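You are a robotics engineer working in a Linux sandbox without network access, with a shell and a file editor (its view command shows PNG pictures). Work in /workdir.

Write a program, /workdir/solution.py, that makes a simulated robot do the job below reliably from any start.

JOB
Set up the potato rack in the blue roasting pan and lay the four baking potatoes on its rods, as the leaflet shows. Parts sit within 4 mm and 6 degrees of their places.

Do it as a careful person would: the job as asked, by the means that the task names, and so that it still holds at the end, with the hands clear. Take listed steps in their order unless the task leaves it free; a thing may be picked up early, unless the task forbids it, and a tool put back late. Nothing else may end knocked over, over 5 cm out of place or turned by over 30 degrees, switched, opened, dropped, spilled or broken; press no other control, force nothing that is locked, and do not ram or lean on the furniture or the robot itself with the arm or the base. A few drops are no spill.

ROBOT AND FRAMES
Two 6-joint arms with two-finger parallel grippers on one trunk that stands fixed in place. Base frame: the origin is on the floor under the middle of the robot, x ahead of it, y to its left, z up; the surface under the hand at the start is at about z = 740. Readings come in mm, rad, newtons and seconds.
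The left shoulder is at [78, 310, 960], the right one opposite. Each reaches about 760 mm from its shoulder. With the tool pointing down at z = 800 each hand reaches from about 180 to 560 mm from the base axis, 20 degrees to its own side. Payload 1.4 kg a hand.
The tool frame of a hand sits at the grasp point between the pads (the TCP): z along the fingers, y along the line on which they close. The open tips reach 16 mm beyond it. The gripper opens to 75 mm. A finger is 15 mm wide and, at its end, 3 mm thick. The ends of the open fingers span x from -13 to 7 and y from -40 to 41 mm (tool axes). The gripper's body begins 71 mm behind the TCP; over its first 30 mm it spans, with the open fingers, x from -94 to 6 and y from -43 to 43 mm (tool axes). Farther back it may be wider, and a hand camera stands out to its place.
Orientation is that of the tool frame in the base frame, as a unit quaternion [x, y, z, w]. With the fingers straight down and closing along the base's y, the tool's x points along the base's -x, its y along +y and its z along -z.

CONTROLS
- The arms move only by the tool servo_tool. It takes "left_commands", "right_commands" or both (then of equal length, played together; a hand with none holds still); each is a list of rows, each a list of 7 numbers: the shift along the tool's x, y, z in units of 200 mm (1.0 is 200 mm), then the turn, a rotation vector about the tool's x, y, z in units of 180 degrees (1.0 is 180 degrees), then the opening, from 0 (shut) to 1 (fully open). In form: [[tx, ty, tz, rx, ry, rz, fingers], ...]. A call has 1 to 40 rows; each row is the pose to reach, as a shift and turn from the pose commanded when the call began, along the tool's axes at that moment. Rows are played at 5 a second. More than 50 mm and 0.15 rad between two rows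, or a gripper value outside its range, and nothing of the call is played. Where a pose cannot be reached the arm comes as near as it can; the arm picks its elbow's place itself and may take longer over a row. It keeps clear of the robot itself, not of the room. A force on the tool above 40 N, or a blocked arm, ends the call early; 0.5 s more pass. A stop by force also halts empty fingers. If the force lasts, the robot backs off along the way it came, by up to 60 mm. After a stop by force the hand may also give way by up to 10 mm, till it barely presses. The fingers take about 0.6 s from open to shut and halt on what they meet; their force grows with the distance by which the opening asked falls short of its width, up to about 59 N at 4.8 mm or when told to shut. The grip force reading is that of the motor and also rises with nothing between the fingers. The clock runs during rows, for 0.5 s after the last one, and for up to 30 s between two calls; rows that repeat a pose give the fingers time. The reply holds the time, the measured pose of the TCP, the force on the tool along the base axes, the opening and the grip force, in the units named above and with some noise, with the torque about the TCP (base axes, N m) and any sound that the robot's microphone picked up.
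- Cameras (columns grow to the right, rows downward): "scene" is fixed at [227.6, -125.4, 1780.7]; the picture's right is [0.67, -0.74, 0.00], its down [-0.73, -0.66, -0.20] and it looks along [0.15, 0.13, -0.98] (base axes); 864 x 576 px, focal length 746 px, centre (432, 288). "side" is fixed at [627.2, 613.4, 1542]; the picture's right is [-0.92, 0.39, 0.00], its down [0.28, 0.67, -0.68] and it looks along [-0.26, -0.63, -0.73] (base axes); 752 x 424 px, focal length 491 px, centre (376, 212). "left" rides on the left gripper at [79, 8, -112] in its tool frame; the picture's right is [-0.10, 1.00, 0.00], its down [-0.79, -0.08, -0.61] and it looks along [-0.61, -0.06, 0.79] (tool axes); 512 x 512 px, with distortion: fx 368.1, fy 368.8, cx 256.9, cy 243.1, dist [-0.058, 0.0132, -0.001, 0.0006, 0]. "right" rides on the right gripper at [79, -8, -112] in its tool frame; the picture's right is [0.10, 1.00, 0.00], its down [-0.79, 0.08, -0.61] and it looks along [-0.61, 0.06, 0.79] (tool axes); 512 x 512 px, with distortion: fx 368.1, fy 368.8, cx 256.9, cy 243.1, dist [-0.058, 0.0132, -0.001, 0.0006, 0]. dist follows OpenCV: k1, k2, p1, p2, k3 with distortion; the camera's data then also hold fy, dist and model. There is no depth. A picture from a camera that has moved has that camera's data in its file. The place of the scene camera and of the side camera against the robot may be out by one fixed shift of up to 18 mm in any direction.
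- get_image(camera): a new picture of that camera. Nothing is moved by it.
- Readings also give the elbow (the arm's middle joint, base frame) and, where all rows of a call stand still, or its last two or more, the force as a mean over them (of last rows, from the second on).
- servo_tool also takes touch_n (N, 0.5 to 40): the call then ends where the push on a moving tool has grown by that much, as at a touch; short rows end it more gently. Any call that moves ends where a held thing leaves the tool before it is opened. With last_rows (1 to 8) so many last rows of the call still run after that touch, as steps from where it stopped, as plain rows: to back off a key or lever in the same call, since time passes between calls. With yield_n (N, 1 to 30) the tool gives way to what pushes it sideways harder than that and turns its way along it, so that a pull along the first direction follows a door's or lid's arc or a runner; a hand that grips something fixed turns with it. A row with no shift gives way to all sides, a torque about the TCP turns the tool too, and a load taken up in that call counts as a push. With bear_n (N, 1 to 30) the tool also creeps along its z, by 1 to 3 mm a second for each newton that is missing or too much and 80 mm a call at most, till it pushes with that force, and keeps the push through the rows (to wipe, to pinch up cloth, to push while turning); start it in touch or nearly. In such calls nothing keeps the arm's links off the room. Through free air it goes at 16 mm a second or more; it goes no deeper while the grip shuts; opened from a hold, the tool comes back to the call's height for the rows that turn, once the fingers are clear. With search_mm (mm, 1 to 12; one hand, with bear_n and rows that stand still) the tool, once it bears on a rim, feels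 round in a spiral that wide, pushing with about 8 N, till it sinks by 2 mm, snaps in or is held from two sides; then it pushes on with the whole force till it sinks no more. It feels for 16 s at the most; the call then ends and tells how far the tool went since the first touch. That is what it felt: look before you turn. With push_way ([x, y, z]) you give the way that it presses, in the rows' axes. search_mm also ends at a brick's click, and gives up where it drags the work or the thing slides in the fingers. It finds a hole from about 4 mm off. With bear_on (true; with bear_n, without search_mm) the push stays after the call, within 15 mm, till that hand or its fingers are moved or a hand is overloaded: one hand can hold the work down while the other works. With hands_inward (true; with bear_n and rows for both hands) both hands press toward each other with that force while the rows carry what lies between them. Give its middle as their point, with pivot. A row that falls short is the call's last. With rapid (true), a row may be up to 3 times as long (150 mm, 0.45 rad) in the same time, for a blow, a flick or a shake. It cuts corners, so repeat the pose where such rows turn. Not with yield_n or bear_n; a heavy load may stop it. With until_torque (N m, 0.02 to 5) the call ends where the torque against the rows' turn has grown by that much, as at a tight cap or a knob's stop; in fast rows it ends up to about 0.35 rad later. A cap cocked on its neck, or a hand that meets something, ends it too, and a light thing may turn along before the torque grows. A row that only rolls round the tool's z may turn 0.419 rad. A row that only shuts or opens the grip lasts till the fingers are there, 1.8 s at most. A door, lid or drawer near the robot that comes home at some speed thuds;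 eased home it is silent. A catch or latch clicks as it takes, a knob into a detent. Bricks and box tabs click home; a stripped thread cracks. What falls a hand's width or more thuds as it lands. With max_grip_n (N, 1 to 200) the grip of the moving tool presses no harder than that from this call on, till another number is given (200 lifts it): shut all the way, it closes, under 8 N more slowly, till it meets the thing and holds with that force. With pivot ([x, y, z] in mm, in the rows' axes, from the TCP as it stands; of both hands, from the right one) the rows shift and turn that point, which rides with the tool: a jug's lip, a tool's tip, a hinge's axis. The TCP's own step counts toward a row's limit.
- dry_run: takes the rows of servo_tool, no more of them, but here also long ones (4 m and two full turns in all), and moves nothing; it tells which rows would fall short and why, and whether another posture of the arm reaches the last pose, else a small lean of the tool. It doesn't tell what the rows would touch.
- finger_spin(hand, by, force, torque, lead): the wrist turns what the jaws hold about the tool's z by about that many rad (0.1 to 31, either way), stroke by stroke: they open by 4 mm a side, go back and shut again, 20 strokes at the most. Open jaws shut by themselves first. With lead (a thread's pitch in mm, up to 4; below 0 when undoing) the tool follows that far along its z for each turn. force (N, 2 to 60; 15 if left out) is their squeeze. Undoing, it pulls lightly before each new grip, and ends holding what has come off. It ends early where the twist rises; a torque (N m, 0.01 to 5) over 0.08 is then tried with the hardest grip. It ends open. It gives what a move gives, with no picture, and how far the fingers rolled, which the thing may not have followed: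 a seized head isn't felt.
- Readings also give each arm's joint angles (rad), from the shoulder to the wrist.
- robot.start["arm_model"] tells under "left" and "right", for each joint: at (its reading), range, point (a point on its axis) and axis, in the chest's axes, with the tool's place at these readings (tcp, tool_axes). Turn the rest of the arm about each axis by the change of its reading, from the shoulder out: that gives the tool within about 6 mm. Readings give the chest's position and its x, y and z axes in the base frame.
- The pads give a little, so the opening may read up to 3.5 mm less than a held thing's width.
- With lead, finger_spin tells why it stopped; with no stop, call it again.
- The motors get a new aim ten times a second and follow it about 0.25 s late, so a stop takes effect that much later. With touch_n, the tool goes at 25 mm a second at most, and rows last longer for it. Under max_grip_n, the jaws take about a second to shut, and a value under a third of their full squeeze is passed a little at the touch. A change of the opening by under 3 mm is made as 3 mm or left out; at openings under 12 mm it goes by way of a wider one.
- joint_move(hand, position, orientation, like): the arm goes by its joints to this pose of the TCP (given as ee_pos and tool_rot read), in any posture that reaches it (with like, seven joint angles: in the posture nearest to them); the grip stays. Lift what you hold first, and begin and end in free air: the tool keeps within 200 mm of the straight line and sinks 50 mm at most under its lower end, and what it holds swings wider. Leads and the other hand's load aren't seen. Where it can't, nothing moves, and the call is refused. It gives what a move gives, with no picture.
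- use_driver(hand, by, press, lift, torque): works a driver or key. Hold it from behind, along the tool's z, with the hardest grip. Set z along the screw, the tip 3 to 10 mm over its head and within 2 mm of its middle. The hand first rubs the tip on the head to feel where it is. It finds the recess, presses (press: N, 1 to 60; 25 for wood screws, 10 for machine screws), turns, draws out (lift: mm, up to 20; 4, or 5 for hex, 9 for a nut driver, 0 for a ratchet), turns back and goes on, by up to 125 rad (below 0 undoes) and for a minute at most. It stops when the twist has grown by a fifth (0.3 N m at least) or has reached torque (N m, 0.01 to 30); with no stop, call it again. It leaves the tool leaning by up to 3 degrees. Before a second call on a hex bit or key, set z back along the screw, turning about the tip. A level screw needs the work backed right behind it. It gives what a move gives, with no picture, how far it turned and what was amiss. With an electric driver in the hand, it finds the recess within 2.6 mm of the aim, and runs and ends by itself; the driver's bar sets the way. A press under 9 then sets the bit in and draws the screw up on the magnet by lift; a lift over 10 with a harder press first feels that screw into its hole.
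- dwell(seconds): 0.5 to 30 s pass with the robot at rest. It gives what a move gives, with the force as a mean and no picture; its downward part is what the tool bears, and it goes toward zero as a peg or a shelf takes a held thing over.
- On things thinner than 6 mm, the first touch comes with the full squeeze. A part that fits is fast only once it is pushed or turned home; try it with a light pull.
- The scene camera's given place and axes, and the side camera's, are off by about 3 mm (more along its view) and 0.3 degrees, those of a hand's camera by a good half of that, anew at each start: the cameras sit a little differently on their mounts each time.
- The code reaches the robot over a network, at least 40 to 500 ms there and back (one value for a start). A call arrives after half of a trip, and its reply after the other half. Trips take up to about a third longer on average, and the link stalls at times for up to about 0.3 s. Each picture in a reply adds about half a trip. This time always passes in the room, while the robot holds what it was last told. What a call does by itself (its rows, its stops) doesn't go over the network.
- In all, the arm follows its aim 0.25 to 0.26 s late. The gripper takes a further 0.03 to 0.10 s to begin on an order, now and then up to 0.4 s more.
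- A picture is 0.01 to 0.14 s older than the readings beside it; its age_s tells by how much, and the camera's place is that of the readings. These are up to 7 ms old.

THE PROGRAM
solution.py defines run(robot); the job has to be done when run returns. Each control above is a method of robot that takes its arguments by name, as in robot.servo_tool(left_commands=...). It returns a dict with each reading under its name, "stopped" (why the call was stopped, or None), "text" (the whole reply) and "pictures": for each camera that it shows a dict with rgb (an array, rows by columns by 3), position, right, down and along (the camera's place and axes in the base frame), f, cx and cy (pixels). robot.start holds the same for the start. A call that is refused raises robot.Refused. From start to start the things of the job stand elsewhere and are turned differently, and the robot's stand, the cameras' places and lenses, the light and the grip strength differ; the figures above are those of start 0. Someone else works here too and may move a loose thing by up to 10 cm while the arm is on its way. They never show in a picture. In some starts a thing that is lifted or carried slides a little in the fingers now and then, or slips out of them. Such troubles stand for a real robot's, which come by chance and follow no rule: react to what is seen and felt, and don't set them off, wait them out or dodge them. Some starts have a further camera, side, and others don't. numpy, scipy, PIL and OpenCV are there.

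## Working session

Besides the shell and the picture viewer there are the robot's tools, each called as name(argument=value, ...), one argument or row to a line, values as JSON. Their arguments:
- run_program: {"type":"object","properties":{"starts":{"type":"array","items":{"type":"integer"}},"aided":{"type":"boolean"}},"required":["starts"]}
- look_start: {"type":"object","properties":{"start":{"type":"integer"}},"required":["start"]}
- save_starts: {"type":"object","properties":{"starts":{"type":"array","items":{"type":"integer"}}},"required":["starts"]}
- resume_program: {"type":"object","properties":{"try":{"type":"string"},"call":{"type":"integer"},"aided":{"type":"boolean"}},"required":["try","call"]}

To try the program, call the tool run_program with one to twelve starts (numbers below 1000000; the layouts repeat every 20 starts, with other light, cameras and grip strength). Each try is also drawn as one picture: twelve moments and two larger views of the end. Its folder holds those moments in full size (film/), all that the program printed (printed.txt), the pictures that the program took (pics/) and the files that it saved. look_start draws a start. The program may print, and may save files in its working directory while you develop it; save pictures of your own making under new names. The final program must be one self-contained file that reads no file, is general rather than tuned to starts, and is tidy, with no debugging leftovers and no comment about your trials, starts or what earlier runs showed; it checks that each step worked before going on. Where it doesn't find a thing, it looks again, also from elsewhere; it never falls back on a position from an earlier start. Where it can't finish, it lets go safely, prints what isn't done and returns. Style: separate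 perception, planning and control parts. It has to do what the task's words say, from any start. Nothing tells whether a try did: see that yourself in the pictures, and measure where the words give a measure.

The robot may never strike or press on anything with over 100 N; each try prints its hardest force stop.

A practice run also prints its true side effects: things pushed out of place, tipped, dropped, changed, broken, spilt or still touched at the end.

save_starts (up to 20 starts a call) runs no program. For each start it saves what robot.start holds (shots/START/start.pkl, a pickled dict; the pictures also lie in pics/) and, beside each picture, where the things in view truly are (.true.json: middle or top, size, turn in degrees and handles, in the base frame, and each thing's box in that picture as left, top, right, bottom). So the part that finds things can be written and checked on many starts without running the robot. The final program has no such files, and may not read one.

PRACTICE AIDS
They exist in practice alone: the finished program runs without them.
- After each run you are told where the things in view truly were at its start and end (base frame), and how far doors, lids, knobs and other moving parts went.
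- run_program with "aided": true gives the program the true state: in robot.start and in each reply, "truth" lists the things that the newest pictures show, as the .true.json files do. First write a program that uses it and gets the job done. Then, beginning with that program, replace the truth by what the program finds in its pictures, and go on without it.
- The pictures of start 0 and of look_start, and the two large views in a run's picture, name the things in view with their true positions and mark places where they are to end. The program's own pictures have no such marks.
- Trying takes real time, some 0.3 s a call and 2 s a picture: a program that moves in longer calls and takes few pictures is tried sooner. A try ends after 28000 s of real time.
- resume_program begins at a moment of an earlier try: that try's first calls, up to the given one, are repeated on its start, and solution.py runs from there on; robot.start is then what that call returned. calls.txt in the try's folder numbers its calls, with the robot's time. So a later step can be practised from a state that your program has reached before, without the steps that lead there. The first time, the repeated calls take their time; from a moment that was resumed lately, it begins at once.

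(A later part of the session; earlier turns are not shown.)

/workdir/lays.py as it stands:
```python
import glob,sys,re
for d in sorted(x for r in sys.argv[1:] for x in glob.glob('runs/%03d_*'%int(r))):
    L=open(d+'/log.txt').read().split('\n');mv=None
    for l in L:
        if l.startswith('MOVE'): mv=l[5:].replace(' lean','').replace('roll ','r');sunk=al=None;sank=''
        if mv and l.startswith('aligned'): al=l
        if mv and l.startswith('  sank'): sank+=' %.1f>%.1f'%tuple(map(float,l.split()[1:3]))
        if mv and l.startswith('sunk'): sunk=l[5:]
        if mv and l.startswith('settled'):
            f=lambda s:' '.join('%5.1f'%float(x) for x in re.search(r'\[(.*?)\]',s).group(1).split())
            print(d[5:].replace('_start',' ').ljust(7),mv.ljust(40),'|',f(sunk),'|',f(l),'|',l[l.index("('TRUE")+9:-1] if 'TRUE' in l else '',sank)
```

View /workdir/v/a.png

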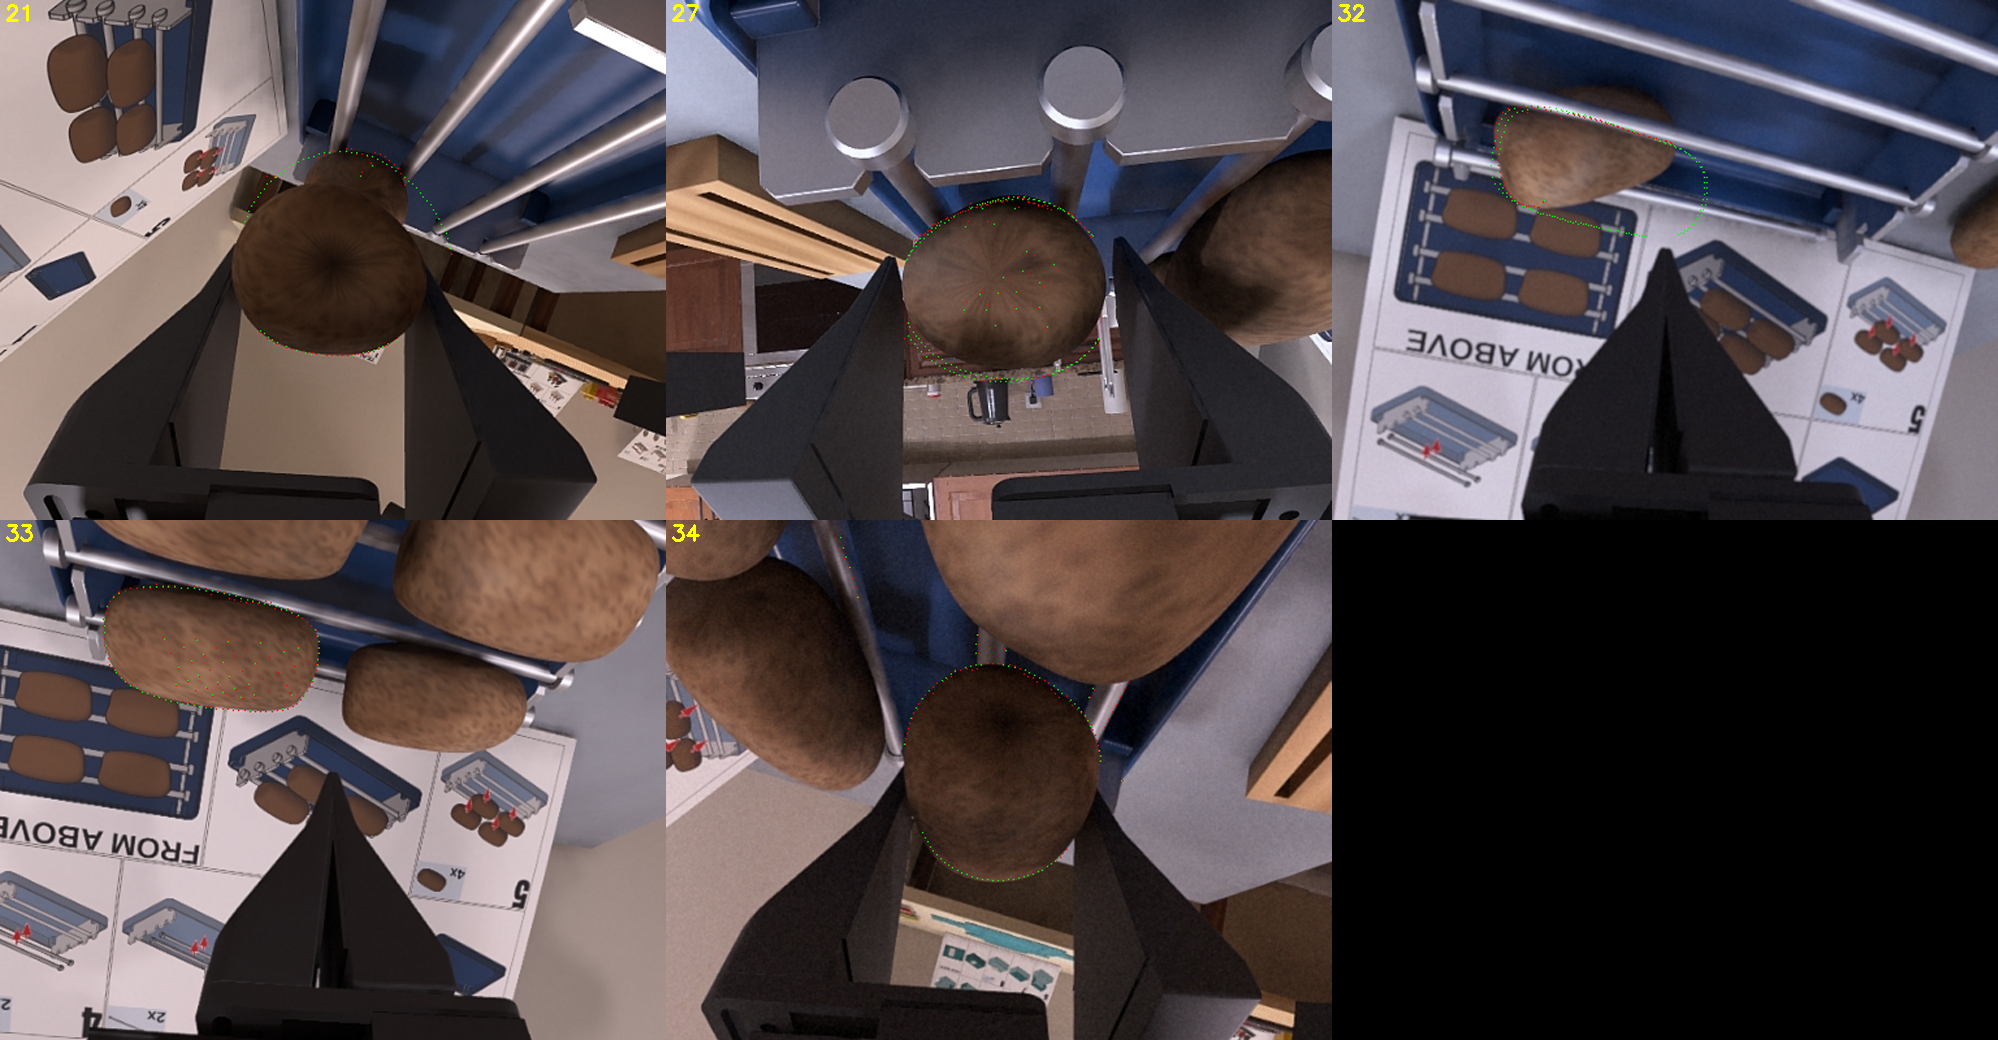

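```bash
cd /workdir; sed -i "s/    L=open(d+'\/log.txt')/    if not glob.glob(d+'\/log.txt'): continue\n    L=open(d+'\/log.txt')/; s/else '',sank)/else '',sank[-18:])/" lays.py; python3 lays.py 22 | cut -c5-190 | grep -v "^2[13]"; sed -n '/^MOVE/,$p' runs/022_start32/log.txt | grep -v "^   fit" | grep -v "in hand\|rack seen" | cut -c1-150
```

```text
26  left 1 (38, -52) (38, 18, 0.0) r0        |  -0.4  -1.3   0.9  -0.1  -0.2  -0.2 |  -1.4  -1.1  -0.7  -0.1   0.7   0.2 | [-0.8, -1.3, 0.0], 1, 2  9.5>8.6
26  left 3 (38, 52) (32, 9, 0.0) r0          |  -1.2  -1.2   1.8   0.3  -0.1   0.4 |  -2.5  -0.7   0.2   0.4   1.0   0.8 | [-0.2, -2.3, 0.0], 1, 2  6.6>5.0 6.4>4.6
26  right 0 (-38, -52) (32, 0, 0.0) r0       |   0.4  -0.1   0.8  -0.1   0.1  -0.4 |   0.4   0.5   0.0   2.7   4.2   0.5 | [-1.8, 0.4, 1.0], 1, 3  8.7>7.9
26  left 2 (-38, 52) (25, 0, 0.0) r0         |   1.0   1.0   1.0  -0.1   1.1   0.6 |   0.9   1.3   0.8   4.3   3.8   1.6 | [0.8, 0.3, 1.0], 2, 5  5.4>4.4
26  left 2 (-38, 52) (25, 0, 0.0) r0         |   1.0   0.6   1.2  -0.2   1.4   0.3 |   1.1   0.8   0.4   3.4   4.1   1.3 | [-0.2, 0.4, 1.0], 2, 4  6.0>4.9
26  left 2 (-38, 52) (25, 0, 0.0) r0         |  -0.3   0.2   1.4  -0.5   0.6   0.6 |  -0.0   0.8   0.3   3.1   3.8   1.5 | [-0.2, 1.4, 0.0], 2, 4  6.8>5.4
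26  left 2 (-38, 52) (25, 0, 0.0) r0         |  -0.2   0.7   1.9   0.3   0.1  -0.2 |   1.1   1.4   0.4   4.6   4.5  -0.2 | [0.8, -0.7, 0.0], 1, 6  7.0>5.4 7.7>5.8
26  left 2 (-38, 52) (25, 0, 0.0) r0         |  -0.7  -0.4   1.6  -0.1   0.3  -0.2 |  -0.7   0.5   0.4   2.6   4.0   1.0 | [-0.2, 1.4, 0.0], 2, 4 .2 5.0>2.2 8.2>6.6
27  right 0 (38, 52) (38, -15, 0.01) r0      |  -0.2  -0.8   1.4  -0.1  -0.5   0.1 |   0.1  -0.4  -1.1   2.9   2.6   0.9 | [-0.5, -0.3, 0.0], 2, 3  5.6>4.3 8.5>7.1
27  left 1 (-38, 52) (32, 15, 0.0) r0        |  -0.6  -0.5   1.6  -0.2   0.5   0.1 |  -0.4   0.2   0.7   1.2   4.8   0.9 | [-0.6, -1.6, 0.0], 2, 3  6.0>4.4
27  right 1 (38, -52) (25, -12, 0.01) r0     |  -0.1  -0.9   0.2  -0.1   0.3  -0.1 |  -0.2   0.4  -0.8   1.9   3.9   0.6 | [-0.2, -1.5, 0.0], 2, 4  6.8>4.2 2.6>2.5
27  left 2 (-38, -52) (44, 21, 0.18) r0      |  -1.2   0.5   1.2  -0.2   0.7   0.2 |  -0.5   0.4  -0.2   2.5   5.3   0.9 | [-1.3, -2.9, 1.0], 2, 4  10.1>8.8
27  right 2 (-38, -52) (25, 0, 0.0) r0       |  -0.2   0.1   1.0  -0.3   0.9   0.7 |  -0.1   0.9   0.7   1.4   4.8   1.1 | [-1.5, 0.1, 0.0], 2, 4  7.2>4.6 2.6>1.6
32  right 1 (38, -52) (50, -12, 0.25) r0     |  -3.9  -0.6   1.5  -1.2   0.6  -0.8 |  -1.2  -0.9  -0.5  26.8   1.7  -6.0 | [5.0, -2.0, -5.0], -11, 27 10.7>0.7 10.0>-0.6
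33  right 0 (38, 52) (38, -12, 0.0) r0       |  -0.9  -0.5   3.4  -0.3   0.0   0.5 |  -1.8   0.4   2.3   1.1   1.5   0.9 | [0.0, 1.0, 1.0], 2, 3 .9 7.5>2.4 5.1>1.6
33  left 2 (38, -52) (38, 21, 0.33) r0       |   0.1  -0.7   1.1  -0.0   0.1   0.2 |   1.9   0.6  -0.5   2.2   4.4   0.8 | [-1.0, 2.0, 1.0], 3, 3  8.7>5.6 3.0>1.9
33  left 3 (-38, -52) (32, 12, 0.0) r0       |  -0.7  -0.3   1.1   0.2   0.3   0.1 |   0.6   0.2  -0.6   2.5   5.2   0.9 | [-1.0, 2.0, 1.0], 2, 3  6.6>3.6 2.9>1.8
33  left 1 (-38, 52) (32, -3, 0.0) r0        |  -0.1  -0.3   1.4   0.3  -0.5   0.2 |   0.0  -0.4   0.7   1.2   3.2   0.7 | [0.0, 1.0, 1.0], 2, 3  6.6>4.0 2.6>1.2
34  right 1 (38, 52) (50, -15, 0.3) r0       |   0.1  -0.4   0.6  -0.8   0.2  -0.1 |  -0.2   0.2   0.3   2.6   2.8  -0.2 | [-1.0, -2.0, 1.0], 1, 3  6.9>6.4
34  left 2 (-38, 52) (32, 12, 0.01) r0       |  -0.7   0.1   1.5   0.1   0.0   0.6 |  -0.6   0.2   0.5   2.1   4.7   1.3 | [-1.0, -1.0, 0.0], 3, 3 .6 8.8>5.2 3.7>2.2
34  right 2 (38, -52) (32, -18, 0.0) r0      |  -0.1  -0.5   1.6   0.7  -0.2  -0.5 |   0.4   0.2   0.5   1.2   3.2  -0.1 | [0.0, 0.0, 0.0], 2, 3  4.7>3.1
34  left 3 (-38, -52) (44, 18, 0.11) r0      |  -0.8  -0.1  -1.2  -0.3  -0.1   0.1 |  -0.7  -0.2  -0.6   1.7   6.3   0.3 | [0.0, -3.0, 0.0], 1, 3  7.0>8.2
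34  right 3 (-38, -52) (25, -3, 0.0) r0      |  -0.6  -0.3   1.5  -0.5   0.3  -0.2 |  -0.7   0.1   0.1   1.2   4.4   0.2 | [0.0, -1.0, 0.0], 2, 3  5.7>4.2
34  left 0 (-38, 52) (50, 0, 0.24) r0        |   0.3   1.3   1.6  -0.5  -0.4  -1.0 |   1.1   1.5   0.3   4.8   4.0  -0.0 | [1.0, -2.0, 0.0], 2, 5  8.1>3.4 4.7>3.1
MOVE right 1 (38, -52) lean (50, -12, 0.25) roll 0
potato seen 55 [ 0.02  5.21  3.58  1.48 -0.26  0.15]
potato seen 56 [-0.16 -0.06 -0.06 -0.24 -0.43  0.01]
over plate [ 0.56  0.58 -0.97  0.06  0.07  0.48]
aligned 5 52 [-1.3   0.19 -3.75 -0.71  1.17  0.42]
  sank 10.619269401952465 0.2606098537003163
  sank 10.361167646593401 -0.1510652245347046
sunk [ 2.58 -2.4  10.69 -0.05 -1.76 -0.21]
aligned 5 49 [-1.66  0.55 -3.79 -1.21  1.39 -0.61]
  sank 10.642622376927875 0.6113968684448992
  sank 10.036836410098601 0.022907939053766313
sunk [ 2.32 -2.81 10.19  0.53 -2.34  0.94]
aligned 5 52 [-1.6   0.43 -3.85 -0.09  0.55 -0.25]
  sank 10.708094227318014 0.7165932550482239
  sank 9.996415789202644 -0.589970733703467
sunk [ 2.69 -2.41 10.77 -0.48 -1.98  0.64]
aligned 5 54 [ 3.86  0.29  5.53  1.01 -0.65  0.78]
sunk [-3.88 -0.6   1.47 -1.16  0.63 -0.79]
settled 84 [-1.24 -0.91 -0.45 26.79  1.72 -5.99] rack [ 0.91 -1.24 -0.45] ('TRUE', [5.0, -2.0, -5.0], -11, 27)
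TROUBLE a potato isn't where it was laid
```

```bash
cd /workdir && ls && wc -l src/* && cat build.sh && cat src/10_geometry* src/20_view*
```

```text
a2.py
ba.py
ba2.py
ba3.pkl
ba3_y.pkl
base.py
build.sh
d1.py
dbg.py
dev.py
e1.py
e2.py
e3.py
ed.py
extra.py
fit3.pkl
g1.py
g1_0.pkl
g1_0.txt
g1_1.pkl
g1_1.txt
g2.py
g3.py
g4.py
g5.py
kin.py
last.py
lays.py
lib.py
m1.py
m10.py
m2.py
m3.py
m4.py
m5.py
m6.py
m7.py
m8.py
m9.py
mont.py
p1.py
pb.pkl
pb1.py
pb2.py
pb_out.pkl
pb_out2.pkl
pics
pot.pkl
pot_terms6.pkl
pot_terms7.pkl
pot_terms8.pkl
q1.py
q2.py
q3.py
r1.py
r2.py
r3.py
runs
s1.py
s2.py
s3.py
s4.py
s5.py
s6.py
s7.py
shots
sim.py
simrun.py
solution.py
src
src_old1
start0
t1.py
t10.py
t2.py
t3.py
t4.py
t5.py
t6.py
t7.py
t8.py
t9.py
v
v16.pkl
v16b.pkl
vis.py
  150 src/10_geometry.py
  278 src/20_view.py
  399 src/25_things.py
   99 src/30_calib.py
   86 src/35_scene.py
  205 src/40_plan.py
   80 src/45_world.py
  206 src/50_arm.py
  476 src/60_job.py
 1979 total
#!/bin/bash
cd /workdir; cat src/*.py > lib.py; cat lib.py $1 > solution.py; python3 -c "import ast;ast.parse(open('solution.py').read())"
"""Sets up the potato rack in the roasting pan and lays the four potatoes on its rods.

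The file has four parts: geometry, perception, planning and control. The job itself is at
the end. Lengths are in mm; poses are 4 x 4 matrices.
"""
import collections
import copy
import itertools

import cv2
import numpy as np
from numpy.linalg import inv, norm
from scipy.linalg import block_diag
from scipy.ndimage import gaussian_filter1d
from scipy.spatial.transform import Rotation

# ======================================================================================
# GEOMETRY
# ======================================================================================

DEG = np.pi / 180
HANDS = ("left", "right")
SIDE = {"left": 1, "right": -1}
TABLE_Z = 740.0
DOWN = np.diag([-1.0, 1.0, -1.0])


def unit(v):
    v = np.asarray(v, float)
    return v / (norm(v, axis=-1, keepdims=True) + 1e-12)


def rot(vector):
    return cv2.Rodrigues(np.asarray(vector, float))[0]


def rotvec(matrix):
    return Rotation.from_matrix(matrix[:3, :3]).as_rotvec()


def rot_x(degrees):
    return rot([degrees * DEG, 0, 0])


def rot_y(degrees):
    return rot([0, degrees * DEG, 0])


def rot_z(degrees):
    return rot([0, 0, degrees * DEG])


def pose(rotation=np.eye(3), position=(0, 0, 0)):
    T = np.eye(4)
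    T[:3, :3], T[:3, 3] = rotation, position
    return T


def shift(x, y, z):
    return pose(position=(x, y, z))


def flat_pose(x, y, z, yaw):
    return pose(rot_z(yaw), (x, y, z))


def from_twist(twist):
    return pose(rot(twist[3:]), twist[:3])


def to_twist(T):
    return np.r_[T[:3, 3], rotvec(T)]


def apply(T, points):
    return np.asarray(points, float) @ T[:3, :3].T + T[:3, 3]


def heading(T):
    return np.arctan2(T[1, 0], T[0, 0]) / DEG


def spread(x, y, z, roll, pitch, yaw):
    """Standard deviations of a pose, in mm and degrees along its own axes."""
    return np.array([x, y, z, roll * DEG, pitch * DEG, yaw * DEG])


def facing(T, direction):
    """Of the two poses of a thing that is alike at both ends, the one whose x points this way."""
    return T if T[:3, 0] @ np.asarray(direction, float) >= 0 else T @ pose(rot_z(180))


def upright(T, direction):
    """Of the four poses of a thing that is alike on both sides too, the one that also has its z up."""
    return facing(T if T[2, 2] >= 0 else T @ pose(rot_x(180)), direction)


class Chain:
    """Kinematics of one arm, over its six real joints."""

    JOINTS = [0, 1, 3, 4, 5, 6]

    def __init__(self, start, hand):
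        model, chest = start["arm_model"][hand], np.array(start["chest position"])
        self.at = np.array(model["at"])[self.JOINTS]
        self.range = np.array(model["range"])[self.JOINTS]
        self.points = np.array(model["point"])[self.JOINTS] + chest
        self.axes = unit(np.array(model["axis"])[self.JOINTS])
        axes = Rotation.from_matrix(np.array(model["tool_axes"]).T).as_matrix()
        self.tool = pose(axes, np.array(model["tcp"]) + chest)

    def frames(self, q):
        """The tool's pose and each joint's point and axis."""
        R, p, points, axes = np.eye(3), np.zeros(3), [], []
        for point, axis, angle in zip(self.points, self.axes, q - self.at):
            points.append(R @ point + p)
            axes.append(R @ axis)
            turn = rot(axis * angle)
            p, R = p + R @ (point - turn @ point), R @ turn
        return pose(R, p) @ self.tool, np.array(points), np.array(axes)

    def forward(self, q):
        return self.frames(q)[0]

    def jacobian(self, q, frame):
        """How a frame that rides on the tool moves with each joint, along its own axes."""
        _, points, axes = self.frames(q)
        R = frame[:3, :3]
        return np.vstack([(np.cross(axes, frame[:3, 3] - points) @ R).T, (axes @ R).T])

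    def inverse(self, T, seed):
        """The joint angles for a pose, or None if it is out of reach."""
        q, best = np.array(seed, float), np.inf
        for step in range(60):
            F, points, axes = self.frames(q)
            error = np.r_[T[:3, 3] - F[:3, 3], 200 * rotvec(T[:3, :3] @ F[:3, :3].T)]
            size = norm(error)
            if size < 0.03:
                return q
            if step > 8 and size > 0.98 * best:
                break
            best = min(best, size)
            J = np.vstack([np.cross(axes, F[:3, 3] - points).T, 200 * axes.T])
            change = np.linalg.solve(J.T @ J + 10 * np.eye(6), J.T @ error)
            q = q + change * min(1.0, 0.4 / np.abs(change).max())
            q = np.clip(q, self.range[:, 0], self.range[:, 1])
            q[2] = max(q[2], 0.28)
        return None


# ======================================================================================
# PERCEPTION
# ======================================================================================

def blueness(colours):
    return np.log((colours[..., 2] + 8) / (colours[..., 0] + 8))


def white_balanced(rgb):
    """The picture with its colour cast taken out, judged by the things in it that are about grey."""
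    image = rgb.astype(np.float32)
    few = image[::6, ::6].reshape(-1, 3)
    grey = few[(np.abs(blueness(few) - 0.05) < 0.22) & (few[:, 1] > 60) & (few.max(1) < 245)]
    if len(grey) > 50:
        image *= np.median(grey[:, 1:2] / grey, axis=0)
    return image


class View:
    """One picture, with its lens and the pose that the camera is believed to have."""

    FINGER = np.array([(7, 0, 17), (7, 3, 17), (-4, 0, 17), (-4, 3, 17), (6, 27, -52), (6, 33, -71),
                       (6, 0, -71), (-68, 0, -71), (-68, 27, -71)], float)

    def __init__(self, name, picture):
        self.name, self.rgb = name, picture["rgb"]
        self.image = white_balanced(self.rgb)
        self.light = cv2.GaussianBlur(np.log(self.image.mean(2) + 20), (0, 0), 0.9)
        self.height, self.width = self.rgb.shape[:2]
        axes = np.array([picture["right"], picture["down"], picture["along"]]).T
        self.given = pose(Rotation.from_matrix(axes).as_matrix(), picture["position"])
        self.pose = self.given
        self.focal = np.array([picture["f"], picture.get("fy", picture["f"])], float)
        self.centre = np.array([picture["cx"], picture["cy"]], float) - 0.5
        self.dist = np.array(picture.get("dist", np.zeros(5)), float)
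        self.free = np.ones((self.height, self.width), bool)
        self.joints = self.slack = self.mount = None

    def ride(self, joints, slack, mount, opening):
        """Notes where a hand's camera was, and blanks out the hand's own fingers and body."""
        self.joints, self.slack, self.mount = joints, slack, mount
        hidden = np.zeros(self.free.shape, np.uint8)
        for side in (1, -1):
            finger = (self.FINGER + [0, opening / 2, 0]) * [1, side, 1]
            pixels = self.project(apply(self.pose @ inv(mount), finger))
            cv2.fillConvexPoly(hidden, cv2.convexHull(np.round(pixels).astype(np.int32)), 1)
        hidden[int(0.69 * self.height):] = 1
        self.free = cv2.dilate(hidden, np.ones((15, 15), np.uint8)) == 0

    def with_hand(self):
        """The same view with the fingers not blanked out, for what lies between them."""
        other = copy.copy(self)
        other.free = self.free.copy()
        other.free[:int(0.7 * self.height)] = True
        return other

    def without(self, points, margin=5):
        """The same view with the convex hull of these points blanked out."""
        other = copy.copy(self)
        points = points[(points - self.eye) @ self.pose[:3, 2] > 10]
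        if len(points) > 2:
            hull = cv2.convexHull(np.clip(self.project(points), -9999, 9999).astype(np.int32))
            hidden = cv2.fillConvexPoly(np.zeros(self.free.shape, np.uint8), hull, 1)
            other.free = self.free & (cv2.dilate(hidden, np.ones((2 * margin + 1,) * 2, np.uint8)) == 0)
        return other

    @property
    def eye(self):
        return self.pose[:3, 3]

    def project(self, points):
        X = (np.asarray(points, float) - self.eye) @ self.pose[:3, :3]
        depth = np.maximum(X[..., 2], 1e-3)
        x, y = X[..., 0] / depth, X[..., 1] / depth
        k1, k2, p1, p2, k3 = self.dist
        r2 = np.minimum(x * x + y * y, 2.0)
        gain = 1 + r2 * (k1 + r2 * (k2 + r2 * k3))
        bent = [x * gain + 2 * p1 * x * y + p2 * (r2 + 2 * x * x),
                y * gain + p1 * (r2 + 2 * y * y) + 2 * p2 * x * y]
        return np.stack(bent, -1) * self.focal + self.centre

    def rays(self, pixels):
        K = np.array([[self.focal[0], 0, self.centre[0]], [0, self.focal[1], self.centre[1]], [0, 0, 1]])
        flat = cv2.undistortPoints(np.asarray(pixels, float).reshape(-1, 1, 2), K, self.dist).reshape(-1, 2)
        return np.c_[flat, np.ones(len(flat))] @ self.pose[:3, :3].T

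    def on_level(self, pixels, z):
        rays = self.rays(pixels)
        return self.eye + rays * ((z - self.eye[2]) / rays[:, 2])[:, None]

    def sample(self, pixels, image=None):
        """Picture values at a two-dimensional array of pixel places."""
        image = self.image if image is None else image
        return cv2.remap(image, pixels.astype(np.float32), None, cv2.INTER_LINEAR,
                         borderMode=cv2.BORDER_REPLICATE)

    def shows(self, pixels, margin=3):
        """Which pixel places lie in the picture and are not behind the camera's own hand."""
        u, v = pixels[..., 0], pixels[..., 1]
        inside = (u > margin) & (v > margin) & (u < self.width - 1 - margin) & (v < self.height - 1 - margin)
        rows = np.clip(np.round(v), 0, self.height - 1).astype(int)
        columns = np.clip(np.round(u), 0, self.width - 1).astype(int)
        return inside & self.free[rows, columns]

    def profiles(self, pixels, normals, reach, along=2):
        """Colours across edges: the offsets in pixels, and one row of colours for each edge."""
        offsets = np.arange(-reach, reach + 0.01, 0.5)
        lines = pixels[:, None] + normals[:, None] * offsets[None, :, None]
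        tangents = np.c_[-normals[:, 1], normals[:, 0]][:, None]
        rows = [self.sample(lines + tangents * k) for k in range(-along, along + 1)]
        return offsets, np.mean(rows, 0)


def linear(colours):
    """Picture values made proportional to light, in which blur leaves an edge in its place."""
    return 255 * (np.maximum(colours, 0) / 255) ** 2.2


def slope(rows, blur=1.0):
    return np.gradient(gaussian_filter1d(rows, blur, axis=1), 0.5, axis=1)


def closeness(offsets, reach):
    return np.exp(-0.5 * (offsets / reach) ** 2) * (np.abs(offsets) <= reach)


def peaks(rows, offsets):
    """Place, height and index of the highest value in each row."""
    k = np.clip(rows.argmax(1), 1, len(offsets) - 2)
    i = np.arange(len(rows))
    a, b, c = rows[i, k - 1], rows[i, k], rows[i, k + 1]
    return offsets[k] + 0.5 * np.clip(0.5 * (a - c) / np.minimum(a - 2 * b + c, -1e-6), -1, 1), b, k


def behind_box(points, eye, low, high):
    rays = points - eye + 1e-9
    a, b = (np.asarray(low) - eye) / rays, (np.asarray(high) - eye) / rays
    enter, leave = np.minimum(a, b).max(1), np.maximum(a, b).min(1)
    return (enter < leave) & (enter < 1) & (leave > 0)


class Shape:
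    """A thing's edges, and how they are told in a picture.

    `covers` are boxes in its own frame that hide what lies behind them.
    """

    covers = ()

    def covered(self, boxes):
        other = copy.copy(self)
        other.covers = self.covers + tuple(boxes)
        return other

    def edges(self, eye, spacing):
        """Points and tangents of the edges that show from a place in the thing's own frame.

        The cross product of the tangent and the line of sight points out of the thing.
        """
        raise NotImplementedError

    def match(self, view, pixels, normals, reach):
        """How far along its normal each edge is found, and whether it is found at all."""
        offsets, colours = view.profiles(pixels, normals, reach + 2)
        strength = norm(slope(colours), axis=2)
        rough, _, k = peaks(strength * closeness(offsets, reach), offsets)
        found, _, _ = peaks(norm(slope(linear(colours)), axis=2) * (np.abs(offsets - rough[:, None]) < 1.8), offsets)
        return found, strength[np.arange(len(k)), k] > 5.0

    def find(self, view, T, reach):
        """How many points are looked for; and of those found, the points, their pixels and normals."""
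        points, pixels, normals = self.outline(view, T)
        if not len(points):
            return 0, points, pixels, normals
        offsets, ok = self.match(view, pixels, normals, reach)
        return len(points), points[ok], (pixels + normals * offsets[:, None])[ok], normals[ok]

    def scores(self, view, T, moves):
        """How well the edges lie on those of a picture (0 to 1), for each shift in the thing's frame."""
        points, _, normals = self.outline(view, T, 5.0)
        if not len(points):
            return np.zeros(len(moves))
        light = cv2.GaussianBlur(np.log(view.image + 20), (0, 0), 1.0)
        places = view.project(apply(T, points + moves[:, None]))
        down, right = (view.sample(places, np.gradient(light, axis=k)) for k in (0, 1))
        nx, ny = normals[:, :1], normals[:, 1:]
        strength = (np.abs(right * nx + down * ny) - np.abs(right * ny - down * nx)).max(2)
        return (np.clip(strength / 0.05, 0, 1) * view.shows(places)).mean(1)

    def outline(self, view, T, spacing=4.0):
        """The edges in a picture: points in the thing's frame, their pixels and their normals."""
        eye = apply(inv(T), view.eye)
        points, tangents = self.edges(eye, spacing / view.focal[0])
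        pixels = view.project(apply(T, points))
        steps = view.project(apply(T, points + 0.1 * tangents)) - pixels
        ahead = (apply(T, points) - view.eye) @ view.pose[:3, 2] > 15
        keep = ahead & view.shows(pixels) & (norm(steps, axis=1) > 1e-3)
        for low, high in self.covers:
            keep &= ~behind_box(points, eye, low, high)
        steps = unit(steps[keep])
        return points[keep], pixels[keep], np.c_[steps[:, 1], -steps[:, 0]]


class Fit:
    """A fitted pose, with the number and share of edge points that agree with it.

    `information` and `measured` tell what the pictures alone say of the pose.
    """

    def __init__(self, T, count=0, share=0.0, information=np.zeros((6, 6)), measured=None):
        self.pose, self.count, self.share = T, count, share
        self.information, self.measured = information, measured

    def good(self, count, share):
        return self.count >= count and self.share >= share


def fit_shape(shapes, views, guess, doubt, reaches=(6, 4, 3, 2), start=None):
    """Moves a shape until its edges lie on those of the pictures.

    It is held near the guess by `doubt`: standard deviations, or a covariance.
    """
    prior = np.diag(doubt ** -2.0) if doubt.ndim == 1 else inv(doubt)
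    T = guess if start is None else start
    probes = np.diag([0.01] * 3 + [1e-4] * 3)
    for reach in reaches:
        found, expected = [], 0
        for view, shape in itertools.product(views, shapes):
            sought, *matches = shape.find(view, T, reach)
            expected += sought
            found.append((view, *matches))
        if sum(len(f[1]) for f in found) < 6:
            return Fit(T)

        def misses(at):
            return np.concatenate([((v.project(apply(at, p)) - m) * n).sum(1) for v, p, m, n in found])

        r = misses(T)
        J = np.array([(misses(T @ from_twist(p)) - r) / p.sum() for p in probes]).T
        for scale in (1.0, 0.5, 0.25, 0.2):
            weights = 1 / (1 + (r / max(0.5, scale * reach)) ** 2) / max(1.0, 0.2 * reach) ** 2
            information = J.T @ (J * weights[:, None])
            pull = J.T @ (weights * r) + prior @ to_twist(inv(guess) @ T)
            T = T @ from_twist(-np.linalg.solve(information + prior, pull))
            r = misses(T)
    count = int((np.abs(r) < 1.2).sum())
    alone = -np.linalg.solve(information + 1e-3 * prior, J.T @ (weights * r))
    return Fit(T, count, count / expected, information, T @ from_twist(alone))


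def along_lines(starts, ends, eye, spacing):
    """Points on straight edges, evenly spread as seen from the eye; and the edge of each."""
    a, b = starts - eye, ends - eye
    angles = np.arccos(np.clip((unit(a) * unit(b)).sum(1), -1, 1))
    total = np.r_[0, np.cumsum(angles)]
    marks = np.arange(spacing / 2, total[-1], spacing)
    k = np.searchsorted(total, marks, "right") - 1
    t = (marks - total[k]) / angles[k]
    near, far = norm(a[k], axis=1) * np.sin(t * angles[k]), norm(b[k], axis=1) * np.sin((1 - t) * angles[k])
    t = (near / (near + far))[:, None]
    return starts[k] * (1 - t) + ends[k] * t, unit(ends - starts)[k], k


class Convex(Shape):
    """A convex thing, of which the silhouette is used."""

    def __init__(self, vertices):
        self.vertices = np.asarray(vertices, float)

    def edges(self, eye, spacing):
        rays = unit(self.vertices - eye)
        ahead = unit(rays.min(0) + rays.max(0))
        across = unit(np.cross(ahead, [0.3, 0.5, 0.8]))
        flat = rays @ np.c_[across, np.cross(ahead, across)] / np.maximum(rays @ ahead, 0.02)[:, None]
        hull = self.vertices[cv2.convexHull((1000 * flat).astype(np.float32), returnPoints=False).ravel()]
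        return along_lines(hull, np.roll(hull, -1, 0), eye, spacing)[:2]
```

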